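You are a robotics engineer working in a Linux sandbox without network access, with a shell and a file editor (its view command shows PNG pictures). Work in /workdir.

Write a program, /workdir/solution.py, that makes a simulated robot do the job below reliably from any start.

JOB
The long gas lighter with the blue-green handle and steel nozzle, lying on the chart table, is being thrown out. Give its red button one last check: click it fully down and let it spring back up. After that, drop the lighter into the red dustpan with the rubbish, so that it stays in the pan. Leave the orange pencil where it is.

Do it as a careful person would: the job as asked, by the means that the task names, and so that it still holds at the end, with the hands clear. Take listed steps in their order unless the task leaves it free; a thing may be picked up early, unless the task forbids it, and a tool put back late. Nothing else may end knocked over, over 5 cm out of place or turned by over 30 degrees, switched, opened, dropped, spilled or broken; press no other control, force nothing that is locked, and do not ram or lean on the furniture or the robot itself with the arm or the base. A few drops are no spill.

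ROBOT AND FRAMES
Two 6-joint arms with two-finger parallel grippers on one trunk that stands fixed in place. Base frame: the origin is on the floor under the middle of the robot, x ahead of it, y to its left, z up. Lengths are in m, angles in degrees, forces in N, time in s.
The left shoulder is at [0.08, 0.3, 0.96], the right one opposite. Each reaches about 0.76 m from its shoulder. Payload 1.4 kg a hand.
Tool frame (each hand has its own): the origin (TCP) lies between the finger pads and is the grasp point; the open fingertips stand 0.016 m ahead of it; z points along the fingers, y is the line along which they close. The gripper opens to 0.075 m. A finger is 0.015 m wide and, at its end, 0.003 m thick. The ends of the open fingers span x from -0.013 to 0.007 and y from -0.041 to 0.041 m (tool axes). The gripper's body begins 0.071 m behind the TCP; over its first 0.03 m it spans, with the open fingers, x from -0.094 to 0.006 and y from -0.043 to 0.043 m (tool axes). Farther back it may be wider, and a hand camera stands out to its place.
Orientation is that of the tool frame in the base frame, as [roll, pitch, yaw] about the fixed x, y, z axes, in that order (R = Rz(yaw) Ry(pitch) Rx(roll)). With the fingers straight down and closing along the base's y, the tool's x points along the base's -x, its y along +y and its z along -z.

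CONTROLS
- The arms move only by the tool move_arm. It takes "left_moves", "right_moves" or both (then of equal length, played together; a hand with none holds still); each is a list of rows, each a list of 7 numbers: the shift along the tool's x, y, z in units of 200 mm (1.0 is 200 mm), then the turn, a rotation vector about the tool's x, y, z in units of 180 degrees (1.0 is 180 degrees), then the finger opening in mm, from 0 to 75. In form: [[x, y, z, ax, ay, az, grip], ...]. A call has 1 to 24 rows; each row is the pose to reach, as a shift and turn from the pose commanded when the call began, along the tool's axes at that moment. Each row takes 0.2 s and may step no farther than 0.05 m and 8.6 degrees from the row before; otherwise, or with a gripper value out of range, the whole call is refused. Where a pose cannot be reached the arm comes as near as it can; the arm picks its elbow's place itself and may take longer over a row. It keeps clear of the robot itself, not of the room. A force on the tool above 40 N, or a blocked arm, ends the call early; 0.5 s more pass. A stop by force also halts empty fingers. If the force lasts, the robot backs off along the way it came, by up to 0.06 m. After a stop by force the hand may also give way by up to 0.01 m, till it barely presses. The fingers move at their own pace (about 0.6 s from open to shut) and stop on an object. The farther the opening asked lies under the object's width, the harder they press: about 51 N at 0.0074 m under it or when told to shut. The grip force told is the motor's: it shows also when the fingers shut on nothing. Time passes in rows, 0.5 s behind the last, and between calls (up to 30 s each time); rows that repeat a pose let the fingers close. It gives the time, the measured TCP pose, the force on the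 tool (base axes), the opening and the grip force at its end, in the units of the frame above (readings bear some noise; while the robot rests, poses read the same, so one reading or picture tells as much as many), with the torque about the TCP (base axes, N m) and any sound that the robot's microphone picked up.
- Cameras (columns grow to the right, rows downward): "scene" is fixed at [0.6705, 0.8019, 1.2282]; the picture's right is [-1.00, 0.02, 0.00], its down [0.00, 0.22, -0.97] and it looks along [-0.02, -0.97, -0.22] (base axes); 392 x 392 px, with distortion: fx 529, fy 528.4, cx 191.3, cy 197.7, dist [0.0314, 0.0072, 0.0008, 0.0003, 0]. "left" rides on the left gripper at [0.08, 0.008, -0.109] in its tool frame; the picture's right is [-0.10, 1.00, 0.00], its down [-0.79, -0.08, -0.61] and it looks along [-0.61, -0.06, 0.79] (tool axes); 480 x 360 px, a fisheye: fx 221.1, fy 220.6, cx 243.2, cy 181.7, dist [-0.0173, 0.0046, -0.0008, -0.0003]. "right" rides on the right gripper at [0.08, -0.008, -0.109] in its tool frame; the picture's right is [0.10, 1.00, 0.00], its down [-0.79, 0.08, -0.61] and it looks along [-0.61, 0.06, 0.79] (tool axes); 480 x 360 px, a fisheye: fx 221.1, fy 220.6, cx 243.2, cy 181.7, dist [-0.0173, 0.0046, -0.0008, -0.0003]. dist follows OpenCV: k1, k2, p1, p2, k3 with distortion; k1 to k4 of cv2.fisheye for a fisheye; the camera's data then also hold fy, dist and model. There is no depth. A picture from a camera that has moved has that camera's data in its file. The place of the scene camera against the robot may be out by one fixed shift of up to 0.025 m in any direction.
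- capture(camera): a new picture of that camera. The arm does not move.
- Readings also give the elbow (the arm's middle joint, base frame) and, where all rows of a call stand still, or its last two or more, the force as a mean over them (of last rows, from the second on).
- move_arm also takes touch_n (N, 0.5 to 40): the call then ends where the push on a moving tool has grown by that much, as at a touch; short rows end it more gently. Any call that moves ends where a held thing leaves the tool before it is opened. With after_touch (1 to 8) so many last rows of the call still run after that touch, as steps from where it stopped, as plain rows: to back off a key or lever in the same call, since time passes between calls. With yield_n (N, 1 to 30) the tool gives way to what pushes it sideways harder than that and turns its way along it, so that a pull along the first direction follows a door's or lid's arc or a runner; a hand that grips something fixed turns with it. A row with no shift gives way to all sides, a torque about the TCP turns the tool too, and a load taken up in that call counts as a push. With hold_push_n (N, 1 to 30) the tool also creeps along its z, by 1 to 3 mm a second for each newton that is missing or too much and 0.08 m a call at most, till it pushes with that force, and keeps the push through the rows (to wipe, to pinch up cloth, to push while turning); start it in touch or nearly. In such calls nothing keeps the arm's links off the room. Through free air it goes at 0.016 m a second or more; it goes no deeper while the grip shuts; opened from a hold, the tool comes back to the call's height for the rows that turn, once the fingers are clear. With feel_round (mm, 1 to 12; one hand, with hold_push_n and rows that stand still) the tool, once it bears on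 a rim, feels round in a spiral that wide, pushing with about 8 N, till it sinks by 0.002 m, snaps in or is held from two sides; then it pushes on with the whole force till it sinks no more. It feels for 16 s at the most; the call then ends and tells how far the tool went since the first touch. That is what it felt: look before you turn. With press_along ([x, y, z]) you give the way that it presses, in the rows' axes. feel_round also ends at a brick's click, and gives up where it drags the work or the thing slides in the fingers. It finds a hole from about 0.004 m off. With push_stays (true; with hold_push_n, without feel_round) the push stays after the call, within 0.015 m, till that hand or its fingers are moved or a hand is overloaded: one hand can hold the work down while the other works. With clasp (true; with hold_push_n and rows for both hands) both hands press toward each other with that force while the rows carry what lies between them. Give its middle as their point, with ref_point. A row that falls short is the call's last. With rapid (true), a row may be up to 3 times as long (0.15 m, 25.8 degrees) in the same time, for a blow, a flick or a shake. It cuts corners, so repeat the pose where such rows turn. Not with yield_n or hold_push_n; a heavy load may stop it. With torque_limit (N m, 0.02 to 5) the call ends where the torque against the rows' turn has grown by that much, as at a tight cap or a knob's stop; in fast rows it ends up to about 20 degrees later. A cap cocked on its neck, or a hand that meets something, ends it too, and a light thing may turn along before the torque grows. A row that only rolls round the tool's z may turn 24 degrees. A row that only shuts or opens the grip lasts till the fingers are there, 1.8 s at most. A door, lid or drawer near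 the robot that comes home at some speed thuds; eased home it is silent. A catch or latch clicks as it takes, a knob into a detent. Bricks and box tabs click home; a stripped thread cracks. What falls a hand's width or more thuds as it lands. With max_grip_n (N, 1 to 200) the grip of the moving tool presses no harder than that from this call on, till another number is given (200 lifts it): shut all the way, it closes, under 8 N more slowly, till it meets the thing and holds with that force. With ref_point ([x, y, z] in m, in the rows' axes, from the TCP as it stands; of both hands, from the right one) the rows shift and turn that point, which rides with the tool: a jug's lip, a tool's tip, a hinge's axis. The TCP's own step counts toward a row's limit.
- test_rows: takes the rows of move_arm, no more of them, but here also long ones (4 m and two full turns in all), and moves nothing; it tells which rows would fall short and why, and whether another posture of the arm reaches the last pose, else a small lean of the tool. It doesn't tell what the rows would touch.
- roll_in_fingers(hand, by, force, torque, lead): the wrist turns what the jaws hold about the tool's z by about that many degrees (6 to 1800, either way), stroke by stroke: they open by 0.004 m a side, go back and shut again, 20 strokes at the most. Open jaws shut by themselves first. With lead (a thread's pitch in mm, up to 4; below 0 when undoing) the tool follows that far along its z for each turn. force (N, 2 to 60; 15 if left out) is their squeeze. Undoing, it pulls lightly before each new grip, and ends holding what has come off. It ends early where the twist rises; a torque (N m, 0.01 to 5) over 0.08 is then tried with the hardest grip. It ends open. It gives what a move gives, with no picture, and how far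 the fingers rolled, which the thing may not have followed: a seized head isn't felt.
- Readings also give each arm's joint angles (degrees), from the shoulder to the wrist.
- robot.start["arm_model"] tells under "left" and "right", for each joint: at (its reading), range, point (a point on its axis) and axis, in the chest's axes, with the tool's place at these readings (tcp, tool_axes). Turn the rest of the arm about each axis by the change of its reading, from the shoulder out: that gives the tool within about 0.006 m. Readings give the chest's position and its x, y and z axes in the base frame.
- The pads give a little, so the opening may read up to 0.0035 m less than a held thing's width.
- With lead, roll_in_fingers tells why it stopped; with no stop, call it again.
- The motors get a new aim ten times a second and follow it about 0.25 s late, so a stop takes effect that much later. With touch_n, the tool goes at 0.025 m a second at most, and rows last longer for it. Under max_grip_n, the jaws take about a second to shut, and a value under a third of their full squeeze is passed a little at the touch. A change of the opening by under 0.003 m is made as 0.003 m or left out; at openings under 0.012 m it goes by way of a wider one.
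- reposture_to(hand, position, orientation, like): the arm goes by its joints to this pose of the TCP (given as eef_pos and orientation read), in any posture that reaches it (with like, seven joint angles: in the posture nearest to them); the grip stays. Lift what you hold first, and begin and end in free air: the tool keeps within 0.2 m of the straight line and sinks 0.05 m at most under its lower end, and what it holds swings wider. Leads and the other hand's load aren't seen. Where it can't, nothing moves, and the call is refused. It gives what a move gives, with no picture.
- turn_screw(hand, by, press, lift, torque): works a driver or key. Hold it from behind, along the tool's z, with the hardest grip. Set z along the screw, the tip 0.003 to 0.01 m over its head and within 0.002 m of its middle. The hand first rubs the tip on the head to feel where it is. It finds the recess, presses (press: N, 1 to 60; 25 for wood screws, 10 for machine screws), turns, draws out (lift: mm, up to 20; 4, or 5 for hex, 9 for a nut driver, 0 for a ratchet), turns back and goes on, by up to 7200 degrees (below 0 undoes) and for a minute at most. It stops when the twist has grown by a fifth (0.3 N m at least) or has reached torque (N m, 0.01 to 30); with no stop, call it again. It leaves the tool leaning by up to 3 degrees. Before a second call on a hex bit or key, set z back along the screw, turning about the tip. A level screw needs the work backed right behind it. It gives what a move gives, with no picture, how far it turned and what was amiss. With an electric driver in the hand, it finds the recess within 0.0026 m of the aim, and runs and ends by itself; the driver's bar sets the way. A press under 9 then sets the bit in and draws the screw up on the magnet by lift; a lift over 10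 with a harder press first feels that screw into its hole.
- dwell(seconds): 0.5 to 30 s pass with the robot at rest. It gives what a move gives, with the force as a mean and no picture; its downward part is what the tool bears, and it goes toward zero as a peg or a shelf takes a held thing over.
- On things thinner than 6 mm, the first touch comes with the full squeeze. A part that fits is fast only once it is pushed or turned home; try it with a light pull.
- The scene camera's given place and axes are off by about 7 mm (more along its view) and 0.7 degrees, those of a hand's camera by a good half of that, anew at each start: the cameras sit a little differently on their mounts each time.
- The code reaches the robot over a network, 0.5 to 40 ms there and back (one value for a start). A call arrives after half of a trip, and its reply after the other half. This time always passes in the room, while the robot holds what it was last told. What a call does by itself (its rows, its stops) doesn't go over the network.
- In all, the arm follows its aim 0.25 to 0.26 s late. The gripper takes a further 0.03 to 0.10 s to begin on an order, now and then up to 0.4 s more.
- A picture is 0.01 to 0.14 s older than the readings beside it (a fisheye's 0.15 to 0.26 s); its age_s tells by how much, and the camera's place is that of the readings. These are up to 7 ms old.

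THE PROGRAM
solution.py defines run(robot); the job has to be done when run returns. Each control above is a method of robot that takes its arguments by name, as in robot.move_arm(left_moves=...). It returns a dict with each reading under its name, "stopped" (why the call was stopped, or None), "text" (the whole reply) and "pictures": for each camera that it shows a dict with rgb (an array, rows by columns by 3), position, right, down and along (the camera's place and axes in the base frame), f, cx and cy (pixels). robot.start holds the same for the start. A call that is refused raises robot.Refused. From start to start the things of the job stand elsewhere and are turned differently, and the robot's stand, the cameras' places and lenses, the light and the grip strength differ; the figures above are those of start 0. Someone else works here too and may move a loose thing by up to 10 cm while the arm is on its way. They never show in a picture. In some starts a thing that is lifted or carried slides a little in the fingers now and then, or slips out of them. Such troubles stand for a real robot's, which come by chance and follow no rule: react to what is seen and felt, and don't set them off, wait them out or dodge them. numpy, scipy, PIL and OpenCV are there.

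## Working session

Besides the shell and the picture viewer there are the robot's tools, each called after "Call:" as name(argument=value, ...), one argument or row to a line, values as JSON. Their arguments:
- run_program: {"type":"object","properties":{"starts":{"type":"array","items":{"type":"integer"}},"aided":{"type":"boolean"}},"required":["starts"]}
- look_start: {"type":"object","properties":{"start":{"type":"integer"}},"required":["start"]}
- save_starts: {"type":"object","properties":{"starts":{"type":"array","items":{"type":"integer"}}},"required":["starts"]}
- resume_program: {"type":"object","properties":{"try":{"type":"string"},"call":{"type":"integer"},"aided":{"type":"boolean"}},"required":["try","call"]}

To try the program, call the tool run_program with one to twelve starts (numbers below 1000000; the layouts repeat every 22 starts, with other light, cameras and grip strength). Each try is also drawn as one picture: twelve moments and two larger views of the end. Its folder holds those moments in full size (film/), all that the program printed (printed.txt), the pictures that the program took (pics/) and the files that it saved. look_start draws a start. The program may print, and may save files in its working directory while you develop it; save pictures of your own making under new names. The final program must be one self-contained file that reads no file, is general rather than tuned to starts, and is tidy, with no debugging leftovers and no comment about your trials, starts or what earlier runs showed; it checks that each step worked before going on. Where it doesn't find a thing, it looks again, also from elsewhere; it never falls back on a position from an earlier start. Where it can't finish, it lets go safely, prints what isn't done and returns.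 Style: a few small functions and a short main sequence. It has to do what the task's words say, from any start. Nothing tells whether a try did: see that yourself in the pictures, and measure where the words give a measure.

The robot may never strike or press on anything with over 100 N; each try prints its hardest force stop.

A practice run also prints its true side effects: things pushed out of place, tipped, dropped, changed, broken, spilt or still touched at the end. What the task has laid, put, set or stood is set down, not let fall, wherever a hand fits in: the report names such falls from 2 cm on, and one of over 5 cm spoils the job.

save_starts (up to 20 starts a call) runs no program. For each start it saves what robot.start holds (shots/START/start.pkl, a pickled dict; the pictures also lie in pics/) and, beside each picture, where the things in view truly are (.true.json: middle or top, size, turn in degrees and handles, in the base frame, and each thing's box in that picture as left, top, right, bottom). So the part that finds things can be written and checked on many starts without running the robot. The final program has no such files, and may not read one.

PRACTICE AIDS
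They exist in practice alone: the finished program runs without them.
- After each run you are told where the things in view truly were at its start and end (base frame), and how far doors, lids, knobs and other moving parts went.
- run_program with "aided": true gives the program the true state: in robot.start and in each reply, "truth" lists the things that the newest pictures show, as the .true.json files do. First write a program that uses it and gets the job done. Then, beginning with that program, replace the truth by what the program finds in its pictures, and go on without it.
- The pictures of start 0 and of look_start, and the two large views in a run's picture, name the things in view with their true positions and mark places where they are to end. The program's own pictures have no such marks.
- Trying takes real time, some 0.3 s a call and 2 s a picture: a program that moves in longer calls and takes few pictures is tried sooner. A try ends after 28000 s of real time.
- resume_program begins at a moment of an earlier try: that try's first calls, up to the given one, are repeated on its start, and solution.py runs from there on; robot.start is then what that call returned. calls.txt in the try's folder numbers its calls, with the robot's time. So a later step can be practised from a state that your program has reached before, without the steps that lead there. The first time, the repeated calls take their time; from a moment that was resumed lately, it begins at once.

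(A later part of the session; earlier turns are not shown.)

```bash
cd /workdir/dev && ls -la && cat p0_head.py p1_shapes.py p2_vision.py
```

```text
total 120
drwxr-xr-x 2 agent agent  4096 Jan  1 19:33 .
drwxr-xr-x 7 agent agent  4096 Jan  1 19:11 ..
-rw-r--r-- 1 agent agent  1699 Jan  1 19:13 ba.py
-rw-r--r-- 1 agent agent  2908 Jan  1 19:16 base0.py
-rw-r--r-- 1 agent agent  1735 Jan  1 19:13 cam.py
-rw-r--r-- 1 agent agent  1247 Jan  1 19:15 col.py
-rw-r--r-- 1 agent agent  1154 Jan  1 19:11 e1.py
-rw-r--r-- 1 agent agent  1531 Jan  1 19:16 e2.py
-rw-r--r-- 1 agent agent  2642 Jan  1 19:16 kin.py
-rw-r--r-- 1 agent agent  1254 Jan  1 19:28 load.py
-rw-r--r-- 1 agent agent  1916 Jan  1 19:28 p0_head.py
-rw-r--r-- 1 agent agent  3705 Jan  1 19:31 p1_shapes.py
-rw-r--r-- 1 agent agent 10420 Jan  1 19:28 p2_vision.py
-rw-r--r-- 1 agent agent  3818 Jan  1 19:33 p3_chain.py
-rw-r--r-- 1 agent agent 10201 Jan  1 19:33 p4_plan.py
-rw-r--r-- 1 agent agent  1320 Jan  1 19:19 rect.py
-rw-r--r-- 1 agent agent   572 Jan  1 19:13 sheet.py
-rw-r--r-- 1 agent agent  1440 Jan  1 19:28 t1.py
-rw-r--r-- 1 agent agent   671 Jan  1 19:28 t2.py
-rw-r--r-- 1 agent agent  1921 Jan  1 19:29 t3.py
-rw-r--r-- 1 agent agent   809 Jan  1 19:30 t4.py
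-rw-r--r-- 1 agent agent  1497 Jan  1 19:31 t5.py
-rw-r--r-- 1 agent agent   721 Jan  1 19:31 t6.py
-rw-r--r-- 1 agent agent  1413 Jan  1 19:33 t7.py
-rw-r--r-- 1 agent agent   936 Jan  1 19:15 util.py
-rw-r--r-- 1 agent agent   586 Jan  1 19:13 zoom.py
"""Click the gas lighter's button once, then put the lighter into the dustpan.

Things are found by fitting their outlines to camera pictures. Poses are 4 x 4 matrices in the base frame.
"""
import itertools

import cv2
import numpy as np
from scipy.optimize import least_squares
from scipy.spatial.transform import Rotation

TABLE = 0.88
UP = np.array([0.0, 0.0, 1.0])


class Trouble(Exception):
    """A step could not be done."""


# ---------------------------------------------------------------- geometry

def unit(v):
    return v / np.maximum(np.linalg.norm(v, axis=-1, keepdims=True), 1e-12)


def dot(a, b):
    return (a * b).sum(-1)


def frame(position=(0, 0, 0), turn=(0, 0, 0)):
    """Poses from positions and rotation vectors in degrees."""
    position, turn = np.broadcast_arrays(np.asarray(position, float), np.asarray(turn, float))
    pose = np.zeros(position.shape[:-1] + (4, 4))
    pose[..., :3, :3] = Rotation.from_rotvec(np.radians(turn).reshape(-1, 3)).as_matrix().reshape(pose[..., :3, :3].shape)
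    pose[..., :3, 3] = position
    pose[..., 3, 3] = 1
    return pose


def about(axis, degrees):
    return frame(turn=np.multiply.outer(degrees, np.eye(3)["xyz".index(axis)]))


def inv(pose):
    return np.linalg.inv(pose)


def place(pose):
    return pose[..., :3, 3]


def carry(pose, points):
    """Points given in the frame of each pose, in the base frame."""
    return np.asarray(points, float) @ np.swapaxes(pose[..., :3, :3], -1, -2) + pose[..., None, :3, 3]


def raised(pose, height):
    return frame(np.multiply.outer(height, UP)) @ pose


def rotvec(pose):
    return np.degrees(Rotation.from_matrix(pose[:3, :3]).as_rotvec())


def bearing(v):
    return np.degrees(np.arctan2(v[..., 1], v[..., 0]))


def lattice(*axes):
    return np.array(list(itertools.product(*axes)), float)


def ramp(value, low, high):
    return np.clip((value - low) / (high - low), 0, 1)


# ---------------------------------------------------------------- shapes

# The lighter's frame: origin in the middle of the handle, x towards the nozzle, z through the button.
HANDLE = np.array([0.060, 0.014, 0.012])
BUTTON = np.array([0.035, 0.0, 0.019])
NOZZLE_END = 0.195
# The pan's frame: origin on the table under the middle of the floor, x towards the lip.
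PAN_BACK, PAN_KNEE, PAN_STEP, PAN_LIP, PAN_GRIP = -0.086, -0.037, 0.087, 0.130, -0.213
PAN_SIDE, PAN_HEIGHT, STEP_HEIGHT = 0.1225, 0.047, 0.009
FINGERTIP = np.array([0.001, 0.0, 0.016])


def rounded_box(half, radius):
    ball = unit(lattice([0.01, 0.6, 1], [0.01, 0.6, 1], [0.01, 0.6, 1]))
    return (lattice([-1, 1], [-1, 1], [-1, 1])[:, None] * (half - radius + radius * ball)).reshape(-1, 3)


def disc(radius, count=16):
    angles = np.linspace(0, 2 * np.pi, count, endpoint=False)
    return radius * np.stack([np.cos(angles), np.sin(angles), 0 * angles], -1)


def mirrored(points):
    return np.vstack([points, np.multiply(points, [1, -1, 1])])


def hand_parts(opening):
    """Convex parts of the gripper in the tool frame."""
    blade = np.array([[0.007, 0.003, 0.016], [-0.005, 0.003, 0.016], [0.007, 0.022, -0.05], [-0.06, 0.022, -0.04],
                      [0.007, 0.022, -0.07], [-0.06, 0.022, -0.07]])
    root = lattice([-0.094, -0.045], [0.022], [-0.04, -0.07])
    fingers = [(np.vstack([part, part * [1, 0, 1]]) + [0, opening / 2, 0]) * [1, side, 1]
               for part in (blade, root) for side in (1, -1)]
    body = lattice([-0.094, 0.007], [-0.045, 0.045], [-0.06, -0.09])
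    barrel = np.vstack([disc(0.03, 8) + [-0.044, 0, z] for z in (-0.09, -0.15, -0.2)])
    return fingers + [body, barrel]


class Thing:
    """What a thing looks like: convex parts with their colours, and weighted probes for a coarse search."""

    def __init__(self, colour, parts, probes, rests, span):
        self.colour, self.parts, self.rests, self.span = colour, parts, rests, span
        self.probes = [(np.array(points, float), colour, weight) for points, colour, weight in probes]


LIGHTER = Thing(
    "teal",
    parts=[(rounded_box(HANDLE, 0.0075), "teal", 0.004),
           (np.vstack([disc(0.008) + BUTTON, disc(0.008) + BUTTON - 0.003 * UP]), "red", 0.003)],
    probes=[(lattice(np.linspace(-0.052, 0.018, 8), [-0.007, 0.007], [0]), "teal", 1.0),
            (lattice([0.052], [-0.007, 0.007], [0]), "teal", 0.2),
            (disc(0.003, 4) + BUTTON - 0.002 * UP, "button", 0.3),
            (lattice(np.linspace(0.08, 0.18, 6), [0], [0]), "pale", 0.1),
            (lattice([-0.05, -0.02, 0.02, 0.05], [-0.03, 0.03], [-0.01]), "teal", -0.6),
            (lattice([-0.08, 0.08], [0], [0]), "teal", -0.4)],
    rests=[frame([0, 0, HANDLE[2]])] + [frame([0, 0, HANDLE[1]], [roll, 0, 0]) for roll in (90, -90)],
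    span=0.03)

PAN = Thing(
    "red",
    parts=[(mirrored([[PAN_BACK, PAN_SIDE, 0], [PAN_BACK, PAN_SIDE, PAN_HEIGHT], [PAN_KNEE, PAN_SIDE, PAN_HEIGHT],
                      [PAN_LIP, PAN_SIDE, 0]]), "pan", 0.008),
           (mirrored([[PAN_STEP, 0.119, STEP_HEIGHT], [PAN_STEP, 0.119, 0.002], [PAN_LIP, 0.12, 0]]), "dark", 0.008)],
    probes=[(lattice(np.linspace(-0.07, 0.07, 5), np.linspace(-0.105, 0.105, 7), [0.005]), "red", 0.7),
            (lattice(np.linspace(-0.195, -0.105, 5), [0], [0.047]), "red", 0.15),
            (lattice([0.1, 0.118], np.linspace(-0.1, 0.1, 6), [0.004]), "dark", 0.45),
            (lattice([0.1, 0.118, 0.15], np.linspace(-0.1, 0.1, 6), [0.004]), "red", -0.4),
            (lattice([-0.06, 0, 0.06], [-0.15, 0.15], [0.025]), "red", -0.3),
            (lattice([-0.12], [-0.1, -0.05, 0.05, 0.1], [0.04]), "red", -0.3)],
    rests=[frame()],
    span=0.09)


# ---------------------------------------------------------------- seeing

def colour_masks(rgb):
    """Soft masks, 0 to 1, of the colours that matter."""
    r, g, b = np.moveaxis(cv2.GaussianBlur(rgb, (0, 0), 0.7) + 3, -1, 0)
    brightest = np.maximum(r, g)
    saturation = 1 - b / brightest
    hue = (g - b) / np.maximum(r - b, 1)
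    teal = ramp(g / r, 1.1, 1.24) * ramp(b / g, 0.62, 0.74) * ramp(b / g, 1.35, 1.2)
    red = ramp(hue, 0.36, 0.26) * ramp(1 - g / r, 0.25, 0.38)
    pale = ramp(saturation, 0.44, 0.3) * (1 - teal)
    dark = pale * ramp(brightest, 175, 140)
    return dict(teal=teal, red=red, pale=pale, dark=dark, pan=np.minimum(red + dark, 1),
                button=red * ramp(r / g, 1.7, 2.6),
                yellow=ramp(hue, 0.66, 0.74) * ramp(saturation, 0.64, 0.74) * ramp(brightest, 70, 100),
                wood=ramp(hue, 0.4, 0.5) * ramp(hue, 0.78, 0.7) * ramp(saturation, 0.36, 0.46) * ramp(saturation, 0.76, 0.68))


def sample(image, pixels):
    flat = np.clip(pixels, -9, 9999).reshape(-1, 2).astype(np.float32)
    rows = np.resize(flat, (len(flat) // 1000 + 1, 1000, 2))
    values = cv2.remap(image, rows, None, cv2.INTER_LINEAR).reshape((-1,) + image.shape[2:])
    return values[:len(flat)].reshape(pixels.shape[:-1] + image.shape[2:])


class View:
    """A picture with its camera, and the mask of the pixels that nothing of the robot is known to hide."""

    def __init__(self, picture):
        self.rgb = np.asarray(picture["rgb"], np.float32)
        self.masks = colour_masks(self.rgb)
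        axes = Rotation.from_matrix(np.array([picture[k] for k in ("right", "down", "along")]).T)
        self.pose = frame(picture["position"], np.degrees(axes.as_rotvec()))
        self.focal = np.array([picture["f"], picture.get("fy", picture["f"])])
        self.centre = np.array([picture["cx"], picture["cy"]])
        self.fisheye = picture.get("model") == "fisheye"
        self.bend = [*np.array(picture.get("dist", np.zeros(4)))[3 if self.fisheye else 1::-1], 1]
        lit = cv2.blur(self.rgb.max(-1), (3, 3)) > 8 if self.fisheye else np.ones(self.rgb.shape[:2])
        self.clear = cv2.erode(lit.astype(np.float32), np.ones((5, 5)), borderValue=0)

    def pixels(self, points):
        v = (points - place(self.pose)) @ self.pose[:3, :3]
        r = np.maximum(np.hypot(v[..., 0], v[..., 1]), 1e-9)
        t = np.arctan2(r, v[..., 2]) if self.fisheye else r / np.maximum(v[..., 2], 1e-6)
        return v[..., :2] * (t * np.polyval(self.bend, np.minimum(t * t, 2)) / r)[..., None] * self.focal + self.centre

    def rays(self, pixels):
        d = (pixels - self.centre) / self.focal
        t = s = np.maximum(np.linalg.norm(d, axis=-1), 1e-9)
        for _ in range(4):
            t = s / np.polyval(self.bend, t * t)
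        t = t if self.fisheye else np.arctan(t)
        return np.concatenate([d * (np.sin(t) / s)[..., None], np.cos(t)[..., None]], -1) @ self.pose[:3, :3].T

    def on_level(self, pixels, height):
        rays = self.rays(pixels)
        return place(self.pose) + rays * ((height - self.pose[2, 3]) / np.minimum(rays[..., 2:], -1e-3))

    def outline(self, corners, spacing):
        """Points round the silhouette of a convex body, and the direction of the edge at each."""
        rays = unit(corners - place(self.pose))
        middle = unit(rays.mean(0))
        across = unit(np.cross(middle, self.pose[:3, 0] + 0.3 * self.pose[:3, 1]))
        flat = rays @ np.stack([across, np.cross(middle, across)], -1) / np.maximum(rays @ middle, 0.02)[:, None]
        ring = corners[cv2.convexHull((1000 * flat).astype(np.float32), returnPoints=False).ravel()]
        edges = np.roll(ring, -1, 0) - ring
        ends = np.cumsum(np.linalg.norm(edges, axis=1))
        steps = np.arange(spacing / 2, ends[-1], spacing)
        which = np.searchsorted(ends, steps)
        along = unit(edges[which])
        return ring[which] + edges[which] - along * (ends[which] - steps)[:, None], along

    def hide(self, corners, margin=3):
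        polygon = self.pixels(self.outline(corners, 0.003)[0])
        polygon = np.clip(polygon, -2000, 2000).round().astype(np.int32)
        cv2.fillPoly(self.clear, [polygon], 0)
        cv2.polylines(self.clear, [polygon], True, 0, 2 * margin)

    def colour(self, name, points):
        """The colour's strength at points in space, and whether they are in view."""
        pixels = self.pixels(points)
        return sample(self.masks[name], pixels), sample(self.clear, pixels)


def edges_near(view, pose, part, reach):
    """For points on a part's outline: the pixel where its colour really ends, and whether there is such a pixel."""
    corners, colour, spacing = part
    points, along = view.outline(carry(pose, corners), spacing)
    pixels = view.pixels(points)
    normals = unit(view.pixels(points + 1e-4 * along) - pixels)[:, ::-1] * [1, -1]
    steps = np.arange(-reach - 2.5, reach + 2.6, 0.5)
    lines = pixels[:, None] + normals[:, None] * steps[:, None]
    windows = np.lib.stride_tricks.sliding_window_view
    inside, clear = (windows(sample(image, lines), 11, 1) for image in (view.masks[colour], view.clear))
    drop = (inside[..., :5].mean(-1) - inside[..., 6:].mean(-1)) * clear.min(-1)
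    best = (drop - 0.25 * np.abs(steps[5:-5]) / reach).argmax(1)
    found = drop[np.arange(len(best)), best] > 0.35
    edge = pixels + normals * steps[5:-5][best, None]
    profile = sample(view.rgb, edge[:, None] + normals[:, None] * np.linspace(-2.5, 2.5, 11)[:, None])
    contrast = profile[:, :1] - profile[:, -1:]
    share = np.clip(dot(profile - profile[:, -1:], contrast) / (dot(contrast, contrast) + 1), 0, 1)
    edge += normals * (0.5 * share.sum(1) - 2.75)[:, None]
    seen = sample(view.clear, pixels) > 0.9
    return carry(inv(pose), points), edge, normals, found & seen, seen


class Sighting:
    """A thing's pose fitted to one picture; `doubt` gives the weighted misfit to what is known beforehand."""

    def __init__(self, view, thing, pose, doubt):
        self.view, self.pose = view, pose
        scale = view.focal[0] / np.linalg.norm(place(pose) - place(view.pose))
        for reach in np.maximum(scale * thing.span * np.array([0.3, 0.25, 0.15, 0.08, 0, 0]), 2.5):
            per_part = [edges_near(view, self.pose, part, reach) for part in thing.parts]
            points, edge, normals, found, seen = (np.concatenate(column) for column in zip(*per_part))

            def miss(step):
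                return dot(view.pixels(carry(self.moved(step), points)) - edge, normals)

            def cost(step):
                error = miss(step)[found]
                return np.r_[0.7 * error / (1 + (error / (0.35 * reach)) ** 2) ** 0.35, doubt(self.moved(step))]

            step = least_squares(cost, np.zeros(6), max_nfev=12).x
            good = found & (np.abs(miss(step)) < 1.3)
            self.pose = self.moved(step)
        self.seen = seen.mean()
        self.match = good.sum() / max(seen.sum(), 1)
        self.button = good[len(per_part[0][0]):].mean()

    def moved(self, step):
        return self.pose @ frame(step[:3] / 1000, step[3:])


def lying(view, rest, slope=3.0, sink=0.008):
    """The misfit of a pose to a thing that lies on the table, allowing for the camera's errors."""
    def doubt(pose):
        ground = pose @ inv(rest)
        height = carry(inv(ground), [place(view.pose)])[0, 2]
        return np.r_[np.degrees(ground[:2, 2]) / slope, (height - view.pose[2, 3] + TABLE) / sink]
    return doubt


def levelled(view, pose, rest):
    """A fitted pose with the camera's errors of tilt and height taken out."""
    ground = pose @ inv(rest)
    eye = frame(place(view.pose))
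    ground = eye @ frame(turn=np.degrees(np.cross(ground[:3, 2], UP))) @ inv(eye) @ ground
    return frame([*ground[:2, 3], TABLE], [0, 0, bearing(ground[:3, 0])]) @ rest


def guesses(view, thing):
    """The best coarse poses of a thing on the table: one for each large patch of its colour within reach."""
    mask = (view.masks[thing.colour] * view.clear > 0.5).astype(np.uint8)
    count, labels, stats, _ = cv2.connectedComponentsWithStats(mask)
    shifts = np.linspace(-thing.span, thing.span, 9)
    grid = lattice(shifts, shifts, range(0, 360, 10))
    found = []
    for label in 1 + np.argsort(-stats[1:, cv2.CC_STAT_AREA])[:8]:
        spot = np.median(view.on_level(np.argwhere(labels == label)[:, ::-1], TABLE + 0.015), 0)
        if stats[label, cv2.CC_STAT_AREA] < 30 or spot[0] < 0.05 or np.hypot(*spot[:2]) > 1.15:
            continue
        grounds = frame([*spot[:2], TABLE] + grid * [1, 1, 0], grid * [0, 0, 1])
        for rest in thing.rests:
            score = 0
            for points, colour, weight in thing.probes:
                strength, clear = view.colour(colour, carry(grounds @ rest, points))
                score = score + weight * (clear * (1.3 * strength - 0.3 if weight > 0 else strength)).mean(-1)
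            found.append((score.max(), grounds[score.argmax()] @ rest, rest))
    return sorted(found, key=lambda guess: -guess[0])


def find(view, thing):
    """The thing as it lies on the table in this picture, or None."""
    sightings = []
    for score, pose, rest in guesses(view, thing)[:3]:
        if score > 0.3:
            sighting = Sighting(view, thing, pose, lying(view, rest))
            sighting.rest, sighting.level = rest, levelled(view, sighting.pose, rest)
            sighting.misfit = np.linalg.norm(lying(view, rest)(sighting.pose))
            sighting.score = score
            sightings.append(sighting)
    return max(sightings, key=lambda s: s.match * s.seen + 0.3 * s.score - 0.02 * s.misfit, default=None)


def fingertips(views):
    """Pixels of the two open fingertips: the top of what is grey in all the pictures."""
    grey = np.min([view.masks["dark"] for view in views], 0)
    tips = []
    for expected in views[0].tips:
        left, top = np.round(expected - [22, 22]).astype(int)
        window = cv2.resize(grey[top:top + 60, left:left + 45], None, fx=4, fy=4, interpolation=cv2.INTER_LINEAR)
        count, labels, stats, _ = cv2.connectedComponentsWithStats((window > 0.5).astype(np.uint8))
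        finger = np.argwhere(labels == 1 + stats[1:, cv2.CC_STAT_AREA].argmax())
        apex = finger[finger[:, 0] <= finger[:, 0].min() + 8]
        tips.append([left + (apex[:, 1].mean() - 1.5) / 4, top + (apex[:, 0].min() - 2) / 4])
    return np.array(tips)
```

```bash
cd /workdir/dev && cat p3_chain.py p4_plan.py load.py util.py t7.py; cat ../solution.py
```

```text
# ---------------------------------------------------------------- kinematics

class Chain:
    """One arm in closed form. Joints: swivel, lift, elbow, wrist pitch, wrist yaw and roll, in degrees."""

    LOW = np.array([-110, -60, 0, -72, -87, -118])
    HIGH = np.array([110, 110, 158, 101, 87, 118])

    def __init__(self, model, chest):
        points = np.array(model["point"]) + chest
        self.base = np.array([*points[0][:2], points[1][2]])
        self.offset = np.linalg.norm(points[1] - self.base)
        axis = unit(np.array(model["axis"][6]))
        wrist = points[6] + axis * dot(points[5] - points[6], axis)
        self.links = np.linalg.norm(np.diff([points[1], points[3], points[4], wrist], axis=0), axis=1)
        self.wrist = np.array(model["tool_axes"]) @ (wrist - chest - model["tcp"])

    def joints(self, pose):
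        """The joints for tool poses; the elbow reads 0 where the pose is out of reach."""
        upper, fore, last = self.links
        wrist = carry(pose, [self.wrist])[..., 0, :] - self.base
        out = unit(wrist * [1, 1, 0])
        left = np.cross(UP, out)
        x, y, z = (pose[..., :3, k] for k in range(3))
        link = unit(z - left * dot(z, left)[..., None])
        hinge = np.cross(link, left)
        reach = wrist - last * link - self.offset * out
        r, h = dot(reach, out), reach[..., 2]
        elbow = np.arccos(np.clip((r * r + h * h - upper ** 2 - fore ** 2) / (2 * upper * fore), -1, 1))
        lift = np.arctan2(r, h) - np.arctan2(fore * np.sin(elbow), upper + fore * np.cos(elbow))
        pitch = (np.arctan2(dot(link, out), link[..., 2]) - lift - elbow + np.pi) % (2 * np.pi) - np.pi
        return np.degrees(np.stack([np.radians(bearing(out)), lift, elbow, pitch, np.arcsin(dot(z, left)),
                                    np.arctan2(dot(y, hinge), -dot(x, hinge))], -1))

    def pose(self, joints):
        swivel, lift, elbow, pitch, yaw, roll = joints
        pose = frame(self.base, [0, 0, swivel]) @ frame([self.offset, 0, 0])
        for angle, length in zip((lift, elbow, pitch), self.links):
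            pose = pose @ about("y", angle) @ frame(length * UP)
        return pose @ about("x", -yaw) @ about("z", roll) @ frame(-self.wrist)

    def slack(self, pose):
        """Degrees left to the nearest joint limit; a nearly straight elbow counts as one."""
        joints = self.joints(pose)
        return np.minimum(joints - self.LOW - [0, 0, 15, 0, 0, 0], self.HIGH - joints).min(-1)

    def lifted(self, pose, height):
        """The pose raised by the shoulder alone, which is possible wherever the pose itself is."""
        away = (carry(pose, [self.wrist])[..., 0, :] - self.base) * [1, 1, 0]
        shoulder = frame(self.base + self.offset * unit(away))
        angle = np.degrees(height / dot(place(pose) - place(shoulder), unit(away)))
        return shoulder @ frame(turn=np.cross(unit(away), UP) * angle[..., None]) @ inv(shoulder) @ pose

    def path(self, start, end, step=0.035):
        """Poses from start to end with the joints turning evenly, in steps that fit a row."""
        first, last = self.joints(start), np.clip(self.joints(end), self.LOW + [0, 0, 8, 0, 0, 0], self.HIGH)
        for count in itertools.count(int(np.abs(last - first).max() / 8) + 1):
            poses = np.array([self.pose(q) for q in np.linspace(first, last, count + 1)])
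            steps = inv(poses[:-1]) @ poses[1:]
            if all(np.linalg.norm(place(s)) < step and np.linalg.norm(rotvec(s)) < 8 for s in steps):
                return poses

    def jacobian(self, joints):
        pose = self.pose(joints)
        nudged = [self.pose(joints + 0.01 * step) for step in np.eye(6)]
        return np.array([np.r_[place(p) - place(pose), np.radians(rotvec(p @ inv(pose)))] for p in nudged]).T / np.radians(0.01)


# ---------------------------------------------------------------- planning

def filled(corners, spacing):
    """Points on all lines between the corners, thinned to the given spacing."""
    shares = np.linspace(0, 1, 9)[:, None, None, None]
    points = np.vstack([corners, (corners[:, None] * shares + corners[None] * (1 - shares)).reshape(-1, 3)])
    return points[np.unique(np.round(points / spacing), axis=0, return_index=True)[1]]


def hand_points(opening):
    """Points that stand for the gripper, its camera and the wrist in clearance checks."""
    parts = hand_parts(opening)
    camera = lattice([0.074, 0.1], [-0.018, 0.018], [-0.105, -0.133])
    stalk = lattice(np.linspace(0, 0.07, 5), [0], [-0.115])
    tips = np.vstack([blade[blade[:, 2] > 0] for blade in parts[:2]])
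    return np.vstack([tips, camera, stalk] + [filled(blade, 0.012) for blade in parts[:2]]
                     + [filled(part, 0.03) for part in parts[2:]])


def wrist_motor(chain, pose):
    """Points on the motor that stands out from the wrist."""
    wrist = carry(pose, [chain.wrist])
    left = np.cross(UP, unit((wrist - chain.base) * [1, 1, 0]))
    out = unit(np.cross(pose[..., None, :3, 2], left))
    ring = lattice([0.1], [-0.033, 0.033], [-0.033, 0.033])
    return wrist + out * ring[:, :1] + left * ring[:, 1:2] + np.cross(out, left) * ring[:, 2:]


LIGHTER_POINTS = np.vstack([lattice(np.linspace(-0.058, 0.058, 9), [-0.012, 0.012], [-0.01, 0.01]),
                            lattice(np.linspace(0.07, NOZZLE_END, 12), [0], [0])])


class World:
    """Where things are, as last seen. `edge` lies on the table's front edge, its x pointing to the instruments."""

    def __init__(self):
        self.lighter = self.pan = self.edge = None
        self.posts = []

    def heights(self, points, margin):
        """The height of what stands under each point, everything being wider by the margin."""
        x, y = np.moveaxis(((points - place(self.pan)) @ self.pan[:3, :3])[..., :2], -1, 0)
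        y = np.abs(y)
        footprint = (x > PAN_BACK - margin) & (x < PAN_LIP + margin) & (y < PAN_SIDE + margin)
        hollow = (x > PAN_BACK + 0.012 + margin) & (y < PAN_SIDE - 0.003 - margin)
        floor = np.where(x > PAN_STEP - margin, STEP_HEIGHT, 0.002)
        wall = np.interp(x - margin, [PAN_KNEE, PAN_LIP], [PAN_HEIGHT, 0])
        height = footprint * np.where(hollow, floor, np.maximum(wall, floor))
        height[(x > PAN_GRIP - margin) & (x < PAN_BACK + 0.012 + margin) & (y < 0.013 + margin)] = 0.064
        for post in self.posts:
            height[np.linalg.norm(points[..., :2] - post[:2], axis=-1) < 0.06 + margin] = 0.27
        return TABLE + height

    def gap(self, points, margin):
        """The least height of a set of points over the things under them; below 0 also among the instruments."""
        depth = (points - place(self.edge)) @ self.edge[:3, 0]
        instruments = (depth > INSTRUMENTS[0] - margin) & (points[..., 2] > INSTRUMENTS[1] - margin)
        return np.where(instruments, -0.05, points[..., 2] - self.heights(points, margin)).min(-1)


INSTRUMENTS = 0.345, TABLE + 0.17
FINGERS_DOWN = about("y", 180)


def body(chain, poses, opening):
    return np.concatenate([carry(poses, hand_points(opening)), wrist_motor(chain, poses)], -2)


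def strain(chain, poses):
    """A cost for coming near the joints' limits; infinite beyond them."""
    slack = chain.slack(poses)
    return np.where(slack > 3, 2 * ramp(slack, 15, 3) ** 2, np.inf)


def crowding(world, chain, poses, opening):
    """A cost for coming near other things, at the poses and on the way down to them; infinite for a hit."""
    points = body(chain, poses, opening)
    cost = sum(price * (world.gap(points, margin) < 0) for margin, price in ((0.002, np.float64(1e9)), (0.008, 3), (0.016, 1)))
    cost = cost + 1e9 * (world.gap(body(chain, chain.lifted(poses, HOVER), opening), 0.004) < 0)
    bulk = points[..., np.r_[hand_points(opening)[:, 2] < -0.02, [True] * 4], :]
    return np.where(cost < 1e9, cost + 8 * ramp(world.gap(bulk, 0.004), 0.025, 0.005) ** 2, np.inf)


def cheapest(costs, extra, count=1):
    """Indices and totals of the best candidates, working out the dear extra cost only as far as needed."""
    order = np.argsort(costs)[:min(np.isfinite(costs).sum(), 3000)]
    totals = np.full(len(order), np.inf)
    for first in range(0, len(order), 150):
        batch = order[first:first + 150]
        if costs[batch[0]] > np.sort(totals)[:count][-1]:
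            break
        totals[first:first + 150] = costs[batch] + extra(batch)
    best = [k for k in np.argsort(totals)[:count] if np.isfinite(totals[k])]
    return order[best], totals[best]


def ground_frame(lighter):
    """The lighter's frame turned about its length so that z is as near as can be to straight up."""
    pose = lighter.copy()
    pose[:3, 1] = unit(np.cross(UP, pose[:3, 0]))
    pose[:3, 2] = np.cross(pose[:3, 0], pose[:3, 1])
    return pose


def plan_press(world, chain):
    """The cost and the tool's pose, in the lighter's frame, for the shut fingertips on the button."""
    yaw, pitch, roll = lattice(range(0, 360, 15), range(-36, 37, 6), range(-60, 61, 6)).T
    poses = about("z", yaw) @ about("x", roll) @ about("y", pitch) @ FINGERS_DOWN
    down = -poses[:, 2, :3]
    contact = FINGERTIP + np.clip(5 * down, -1, 1) * [0.004, 0.002, 0]
    poses[:, :3, 3] = BUTTON - (poses[:, :3, :3] @ contact[..., None])[..., 0]
    tools = world.lighter @ poses
    costs = ((pitch / 20) ** 2 + (roll / 20) ** 2 + strain(chain, tools)
             + 0.8 * np.sin(np.radians(yaw)) ** 2 + 0.8 * np.sin(np.radians(yaw / 2)) ** 2)

    def extra(batch):
        bulk = carry(poses[batch], hand_points(0)[hand_points(0)[:, 2] < -0.02])
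        over = (np.abs(bulk[..., 1]) < 0.025) & (bulk[..., 0] > -0.07) & (bulk[..., 2] < 0.03 - 0.01 * (bulk[..., 0] > 0.07))
        return crowding(world, chain, tools[batch], 0) + np.where(over.any(-1), np.inf, 0)

    best, total = cheapest(costs, extra)
    return (total[0], poses[best[0]]) if len(best) else (np.inf, None)


def plan_grasps(world, chain, places):
    """Costs and tool poses, in the lighter's ground frame, of ways to take the handle: the best of each kind."""
    x, flip, pitch, roll = lattice(places, (0, 180), range(-36, 37, 9), range(-21, 22, 7)).T
    poses = about("x", roll) @ about("z", flip) @ about("y", pitch) @ FINGERS_DOWN
    poses[:, :3, 3] = np.outer(x, [1, 0, 0]) - poses[:, :3, :3] @ [0, 0, 0.007]
    tips = carry(poses, lattice([-0.005, 0.007], [-GRASP_OPENING / 2, GRASP_OPENING / 2], [0.016]))
    poses = raised(poses, -0.008 - tips[..., 2].min(-1))
    tools = ground_frame(world.lighter) @ poses
    costs = (pitch / 28) ** 2 + (roll / 10) ** 2 + ((x - 0.005) / 0.04) ** 2 + strain(chain, tools)
    open_to = np.isfinite(costs)
    costs[open_to] += crowding(world, chain, tools[open_to], GRASP_OPENING)
    kinds = costs.reshape(-1, 7)
    best = 7 * np.arange(len(kinds)) + kinds.argmin(1)
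    return [(costs[k], poses[k]) for k in best[np.argsort(costs[best])] if np.isfinite(costs[k])]


def misplacement(poses):
    """How badly the lighter lies at these poses in the pan's frame: near or over its walls, or out over the lip."""
    butt, neck, tip, middle = np.moveaxis(carry(poses, lattice([-0.052, 0.052, NOZZLE_END, 0.068], [0], [0])), -2, 0)
    cost = (np.hypot(middle[..., 0], middle[..., 1]) / 0.05) ** 2
    for point, radius in ((butt, 0.016), (neck, 0.016), (tip, 0.005)):
        room = np.minimum(PAN_SIDE - 0.003 - np.abs(point[..., 1]), point[..., 0] - PAN_BACK - 0.012) - radius
        front = (PAN_LIP if point is tip else PAN_STEP - radius) - point[..., 0]
        cost = cost + (np.minimum(room - 0.018, 0) / 0.009) ** 2 + (np.minimum(front - 0.005, 0) / 0.018) ** 2
    return cost


def pan_spots():
    """Good poses for the lighter in the pan's frame, a few for each direction, and their costs."""
    spots = []
    for yaw in range(0, 360, 6):
        poses = frame(lattice(np.arange(-0.06, 0.07, 0.01), np.arange(-0.08, 0.09, 0.01), [0.014]), [0, 0, yaw])
        poses = poses @ frame([-0.068, 0, 0])
        costs = misplacement(poses)
        spots += [(poses[k], costs[k]) for k in np.argsort(costs)[[0, 1, 2, 4, 6, 9, 13, 18, 24]] if costs[k] < 20]
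    return np.array([pose for pose, _ in spots]), np.array([cost for _, cost in spots])


def plan_release(world, chain, hold, spots):
    """The cost and the tool's pose for letting go over one of the spots; `hold` is the tool in the lighter's frame."""
    poses, spot_costs = spots
    pitch, roll = lattice(range(-30, 31, 10), range(-80, 81, 10)).T
    upright = about("x", -bearing(hold[1:3, 1]) % 180 - 180 * (-bearing(hold[1:3, 1]) % 180 > 90))
    upright = upright if (upright @ hold)[2, 2] < 0 else about("x", 180) @ upright
    leans = about("y", pitch) @ about("x", roll) @ upright
    clear = np.concatenate([carry(leans, LIGHTER_POINTS), carry(leans @ hold, hand_points(RELEASE_OPENING))], 1)
    rise = np.maximum(-0.010 - clear[..., 2].min(-1), 0)
    lighters = (poses[:, None] @ raised(leans, rise)).reshape(-1, 4, 4)
    rise = np.tile(rise, len(poses))
    tools = lighters @ hold
    costs = (spot_costs[:, None] + (pitch / 25) ** 2 + (roll / 45) ** 2).ravel() + (rise / 0.02) ** 2 + strain(chain, tools)
    extra_rise = np.zeros(len(costs))

    def extra(batch):
        bulk = body(chain, tools[batch], RELEASE_OPENING)
        low = np.minimum(world.gap(bulk, 0.012) - 0.003, world.gap(carry(lighters[batch], LIGHTER_POINTS), 0.003))
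        extra_rise[batch] = more = np.maximum(-low, 0)
        final = raised(tools[batch], more)
        return (((rise[batch] + more) ** 2 - rise[batch] ** 2) / 0.02 ** 2 + crowding(world, chain, final, RELEASE_OPENING)
                + np.where(chain.slack(final) > 3, 0, np.inf))

    best, total = cheapest(costs, extra)
    global DBG
    if len(best): k=best[0]; DBG=(round(spot_costs[k//len(pitch)],1),pitch[k%len(pitch)],roll[k%len(pitch)],round((rise[k]+extra_rise[k])*1000))
    return (total[0], raised(tools[best[0]], extra_rise[best[0]])) if len(best) else (np.inf, None)


HOVER = 0.06
GRASP_OPENING = 0.046
RELEASE_OPENING = 0.046


import time
for _f in sorted(__import__('glob').glob('/workdir/dev/p[0-8]_*.py')): exec(compile(open(_f).read(),_f,'exec'))
from util import *
def toolpose(r,h):
    return frame(r[h+'_eef_pos'],np.degrees(Rotation.from_euler('xyz',r[h+'_orientation'],degrees=True).as_rotvec()))
def true_lighter(t):
    return frame(t['centre'],[0,0,t['yaw']])@frame([-0.0675,0,0])
def true_pan(t):
    return frame([*t['centre'][:2],TABLE],[0,0,t['yaw']])@frame([0.0415,0,0])
def draw(view,items,k=2,box=None):
    im=view.rgb.astype(np.uint8).copy(); im[view.clear<.5]=im[view.clear<.5]//2+np.array([0,0,50],np.uint8)
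    im=cv2.resize(im,None,fx=k,fy=k,interpolation=cv2.INTER_CUBIC)
    for thing,pose in items:
        for part in thing.parts:
            pts,edge,n,found,seen=edges_near(view,pose,part,2.5)
            for u,f in zip(view.pixels(carry(pose,pts)),found):
                cv2.circle(im,tuple(np.clip((u+.5)*k-.5,-99,9999).round().astype(int).tolist()),1,(0,255,0) if f else (255,0,255),-1)
        if thing is LIGHTER:
            u=view.pixels(carry(pose,[[NOZZLE_END,0,0]]))[0]; cv2.circle(im,tuple(np.clip((u+.5)*k-.5,-99,9999).round().astype(int).tolist()),3,(255,255,0),1)
    if box: im=im[box[1]*k:box[3]*k,box[0]*k:box[2]*k]
    return im
import json,pickle,glob,cv2,sys,os
from PIL import Image, ImageDraw
import numpy as np
np.set_printoptions(precision=4,suppress=True,linewidth=170)
def pic(f):
    f=f.replace('.png','')
    d=json.load(open(f+'.json')); d['rgb']=np.array(Image.open(f+'.png').convert('RGB')); return d
def start(s): return pickle.load(open(f'/workdir/shots/{s}/start.pkl','rb'))
def truth(s):
    T={}
    for k in (s%22,s%22+22):
      for c in ['scene','left','right']:
        f=f'/workdir/shots/{k}/pics/000_{c}.true.json'
        if os.path.exists(f):
          for t in json.load(open(f))['things']: T.setdefault(t['name'],t)
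    return T
def grid(ims,cols,out):
    ims=[Image.fromarray(i) if isinstance(i,np.ndarray) else i for i in ims]
    w=max(i.width for i in ims);h=max(i.height for i in ims)
    W=Image.new('RGB',(cols*w,((len(ims)+cols-1)//cols)*h))
    for i,im in enumerate(ims): W.paste(im,((i%cols)*w,(i//cols)*h))
    W.save(out)
exec(open('load.py').read())
def world_of(s):
    T=truth(s); w=World(); w.lighter=true_lighter(T['long gas lighter']); w.pan=true_pan(T['dustpan'])
    dr=T['top navigation drawer']; n=-unit(np.array(dr['axis'])); w.edge=frame(np.array(dr['centre'])-n*(.631-.458),[0,0,bearing(n)])
    w.posts=[np.array(T['portable radio']['centre'])] if 'portable radio' in T else []
    return w
def ypr(P):
    z=P[:3,2]; return f"tilt {np.degrees(np.arccos(-z[2])):.0f}"
if __name__=='__main__':
  d=start(0); C={h:Chain(d['arm_model'][h],np.array(d['chest position'])) for h in('left','right')}
  SP=pan_spots(); print(len(SP[0]))
  for s in range(22):
    w=world_of(s); t0=time.time(); line=f'{s:2d} '
    for h,c in C.items():
        cost,P=plan_press(w,c)
        if P is not None: line+=f'press {h[0]} {cost:.1f} {ypr(w.lighter@P)} yaw {bearing(-P[:3,0]):.0f} | '
    print(line)
    for h,c in C.items():
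        best=(np.inf,)
        for gc,G in plan_grasps(w,c,(-0.03,0.005,0.035)):
            if gc>best[0]: break
            rc,R=plan_release(w,c,G,(w.pan@SP[0],SP[1]))
            if gc+rc<best[0]: best=(gc+rc,gc,G,R,DBG)
        if len(best)>1: print(f'      {h} total {best[0]:.1f} grasp {best[1]:.1f} {ypr(best[2])} x {best[2][0,3]:.3f} q {c.joints(w.lighter@best[2]).round()} release {ypr(best[3])} spot/pitch/roll/rise {[float(x) for x in best[4]]} q {c.joints(best[3]).round()} {time.time()-t0:.0f}s')
import numpy as np
from scipy.spatial.transform import Rotation as Rot

UP = np.array([0.0, 0.0, 1.0])


def unit(v):
    v = np.asarray(v, float)
    return v / np.maximum(np.linalg.norm(v, axis=-1, keepdims=True), 1e-12)


def turn(vector):
    return Rot.from_rotvec(vector).as_matrix()


def dot(a, b):
    return (a * b).sum(-1)


class Chain:
    """Closed-form kinematics of one arm: swivel, three pitch joints, wrist yaw and roll."""

    def __init__(self, model, chest):
        pts = np.array(model["point"]) + chest
        axes = np.array(model["tool_axes"]).T
        tcp = np.array(model["tcp"]) + chest
        self.base = np.array([pts[0][0], pts[0][1], pts[1][2]])
        self.offset = np.linalg.norm(pts[1][:2] - pts[0][:2])
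        self.upper = np.linalg.norm(pts[3] - pts[1])
        self.fore = np.linalg.norm(pts[4] - pts[3])
        z = unit(model["axis"][6])
        wrist = pts[6] + z * dot(pts[5] - pts[6], z)
        self.link = np.linalg.norm(wrist - pts[4])
        self.wrist = axes.T @ (wrist - tcp)
        self.limits = np.array([[-120, 120], [-80, 110], [0, 158], [-72, 101], [-87, 87], [-118, 118]])

    def solve(self, p, R):
        w = p + R @ self.wrist - self.base
        swivel = np.arctan2(w[..., 1], w[..., 0])
        er = np.stack([np.cos(swivel), np.sin(swivel), 0 * swivel], -1)
        et = np.cross(UP, er)
        x, y, z = R[..., 0], R[..., 1], R[..., 2]
        side = np.arcsin(np.clip(dot(z, et), -1, 1))
        d = unit(z - et * dot(z, et)[..., None])
        n = np.cross(d, et)
        roll = np.arctan2(dot(y, n), -dot(x, n))
        j = w - self.link * d - self.offset * er
        r, h = dot(j, er), j[..., 2]
        c = (r * r + h * h - self.upper ** 2 - self.fore ** 2) / (2 * self.upper * self.fore)
        bend = np.arccos(np.clip(c, -1, 1))
        lift = np.arctan2(r, h) - np.arctan2(self.fore * np.sin(bend), self.upper + self.fore * np.cos(bend))
        pitch = (np.arctan2(dot(d, er), d[..., 2]) - lift - bend + np.pi) % (2 * np.pi) - np.pi
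        return np.degrees(np.stack([swivel, lift, bend, pitch, side, roll], -1)), c

    def pose(self, q):
        swivel, lift, bend, pitch, side, roll = np.radians(q)
        er = np.array([np.cos(swivel), np.sin(swivel), 0.0])
        et = np.cross(UP, er)
        a, b, d = (np.sin(t) * er + np.cos(t) * UP for t in np.cumsum([lift, bend, pitch]))
        z = np.cos(side) * d + np.sin(side) * et
        x = turn(z * roll) @ np.cross(et, d)
        R = np.stack([x, np.cross(z, x), z], -1)
        w = self.base + self.offset * er + self.upper * a + self.fore * b + self.link * d
        return w - R @ self.wrist, R
import pickle
LOG = []

def tool(heading, tilt, roll=0.0, side=0.0):
    """fingers down, tilted outward by tilt along heading, then rolled about z"""
    R0 = np.diag([-1.0, 1.0, -1.0])
    return turn([0, 0, np.radians(heading)]) @ turn([0, -np.radians(tilt), 0]) @ R0 @ turn([np.radians(side),0,0]) @ turn([0, 0, np.radians(roll)])

class Arm:
    def __init__(self, robot, name):
        self.robot, self.name, self.grip = robot, name, 75
        self.chain = Chain(robot.start["arm_model"][name], np.array(robot.start["chest position"]))
        self.read(robot.start)
    def read(self, r):
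        self.last = r
        self.p = np.array(r[self.name + "_eef_pos"])
        self.R = Rot.from_euler("xyz", r[self.name + "_orientation"], degrees=True).as_matrix()
        self.f = np.array(r[self.name + "_wrist_force"])
        return r
    def rows(self, rows, **kw):
        r = self.read(self.robot.move_arm(**{self.name + "_moves": [[float(x) for x in w] for w in rows]}, **kw))
        LOG.append(('move', r))
        if r['stopped']: print('STOP', r['stopped'])
        return r
    def go(self, p, R=None, step=0.04, **kw):
        R = self.R if R is None else R
        d = self.R.T @ (np.array(p) - self.p)
        a = Rot.from_matrix(self.R.T @ R).as_rotvec()
        n = int(max(1, np.ceil(np.linalg.norm(d) / step), np.ceil(np.degrees(np.linalg.norm(a)) / 8)))
        r = self.rows([[*(d * k / n / 0.2), *(a * k / n / np.pi), self.grip] for k in range(1, n + 1)], **kw)
        print('go err mm', ((self.p - p) * 1000).round(1), 'deg', np.degrees(Rot.from_matrix(self.R @ R.T).as_rotvec()).round(1), 'F', self.f, 'q', r[self.name+'_joint angles'], 'pics', list(r['pictures']))
        return r
    def swing(self, p, R, **kw):
        q0, q1 = self.chain.solve(self.p, self.R)[0], self.chain.solve(np.array(p), R)[0]
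        n = int(np.abs(q1 - q0).max() / 8) + 1
        while True:
            P = [self.chain.pose(q0 + (q1 - q0) * k / n) for k in range(n + 1)]
            if all(np.linalg.norm(a[0] - b[0]) < .04 and Rot.from_matrix(a[1].T @ b[1]).magnitude() < np.radians(8) for a, b in zip(P, P[1:])): break
            n += 1
        for i in range(0, n, 24):
            p0, R0 = P[i]
            r = self.rows([[*(R0.T @ (a - p0) / .2), *(Rot.from_matrix(R0.T @ b).as_rotvec() / np.pi), self.grip] for a, b in P[i + 1:i + 25]], **kw)
        print('swing err mm', ((self.p - p) * 1000).round(1), 'deg', np.degrees(Rot.from_matrix(self.R @ R.T).as_rotvec()).round(1), 'F', self.f, 'q', r[self.name+'_joint angles'], [v for k, v in r.items() if 'out of reach' in k])
    def fingers(self, g, **kw):
        self.grip = g
        return self.rows([[0, 0, 0, 0, 0, 0, g]] * 2, **kw)
    def snap(self, cam=None):
        r = self.robot.capture(camera=cam or self.name)
        LOG.append(('cap', r, self.last))
        return r

def dump():
    pickle.dump(LOG, open('log.pkl', 'wb'))
def run(robot):
    LOG.append(('start', robot.start))
    L = Arm(robot, 'left'); Rr = Arm(robot, 'right')
    L.go(L.p + [0, 0, 0.10]); Rr.go(Rr.p + [0, 0, 0.10])
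    L.swing([0.42, 0.3, 1.12], tool(0, 35)); L.snap()
    for g in (50, 28, 0):
        L.fingers(g); L.snap()
    for roll in (0, 45, 90, -45, -90):
        R = tool(20, 80, roll)
        L.swing(np.array([0.68, 0.52, 1.16]), R); L.snap('scene')
    for roll in (-90, 0):
        L.swing(np.array([0.70, 0.15, 1.10]), tool(-12, 70, roll)); L.snap('scene')
    L.fingers(75); L.swing(np.array([0.70, 0.15, 1.10]), tool(-12, 70, 90)); L.snap('scene')
    for p, R in [([0.45, 0.2, 1.1], tool(-15, 30, 0)), ([0.5, 0.15, 1.05], tool(-20, 30, 60)), ([0.5, 0.15, 1.05], tool(-20, 30, -60)),
                 ([0.5, 0.15, 1.05], tool(-20, 30, -110)), ([0.5, 0.15, 1.05], tool(-20, 30, 110)), ([0.45, 0.12, 0.99], tool(-25, 10, 0)), ([0.45, 0.12, 0.99], tool(-25, 10, 60)),
                 ([0.45, 0.12, 0.99], tool(-25, 10, -60)), ([0.6, 0.1, 1.05], tool(-20, 45, 100)), ([0.6, 0.1, 1.05], tool(-20, 45, -100))]:
        L.swing(np.array(p), R); L.snap()
    L.swing([0.36, 0.35, 1.1], tool(10, 30))
    for p, R in [([0.45, -0.1, 1.1], tool(25, 30, 0)), ([0.5, -0.05, 1.05], tool(30, 30, 60)), ([0.5, -0.05, 1.05], tool(30, 30, -60)),
                 ([0.5, -0.05, 1.05], tool(30, 30, -110)), ([0.5, -0.05, 1.05], tool(30, 30, 110)), ([0.6, 0.0, 1.05], tool(30, 50, 100)), ([0.6, 0.0, 1.05], tool(30, 50, -100))]:
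        Rr.swing(np.array(p), R); Rr.snap()
    dump()
```

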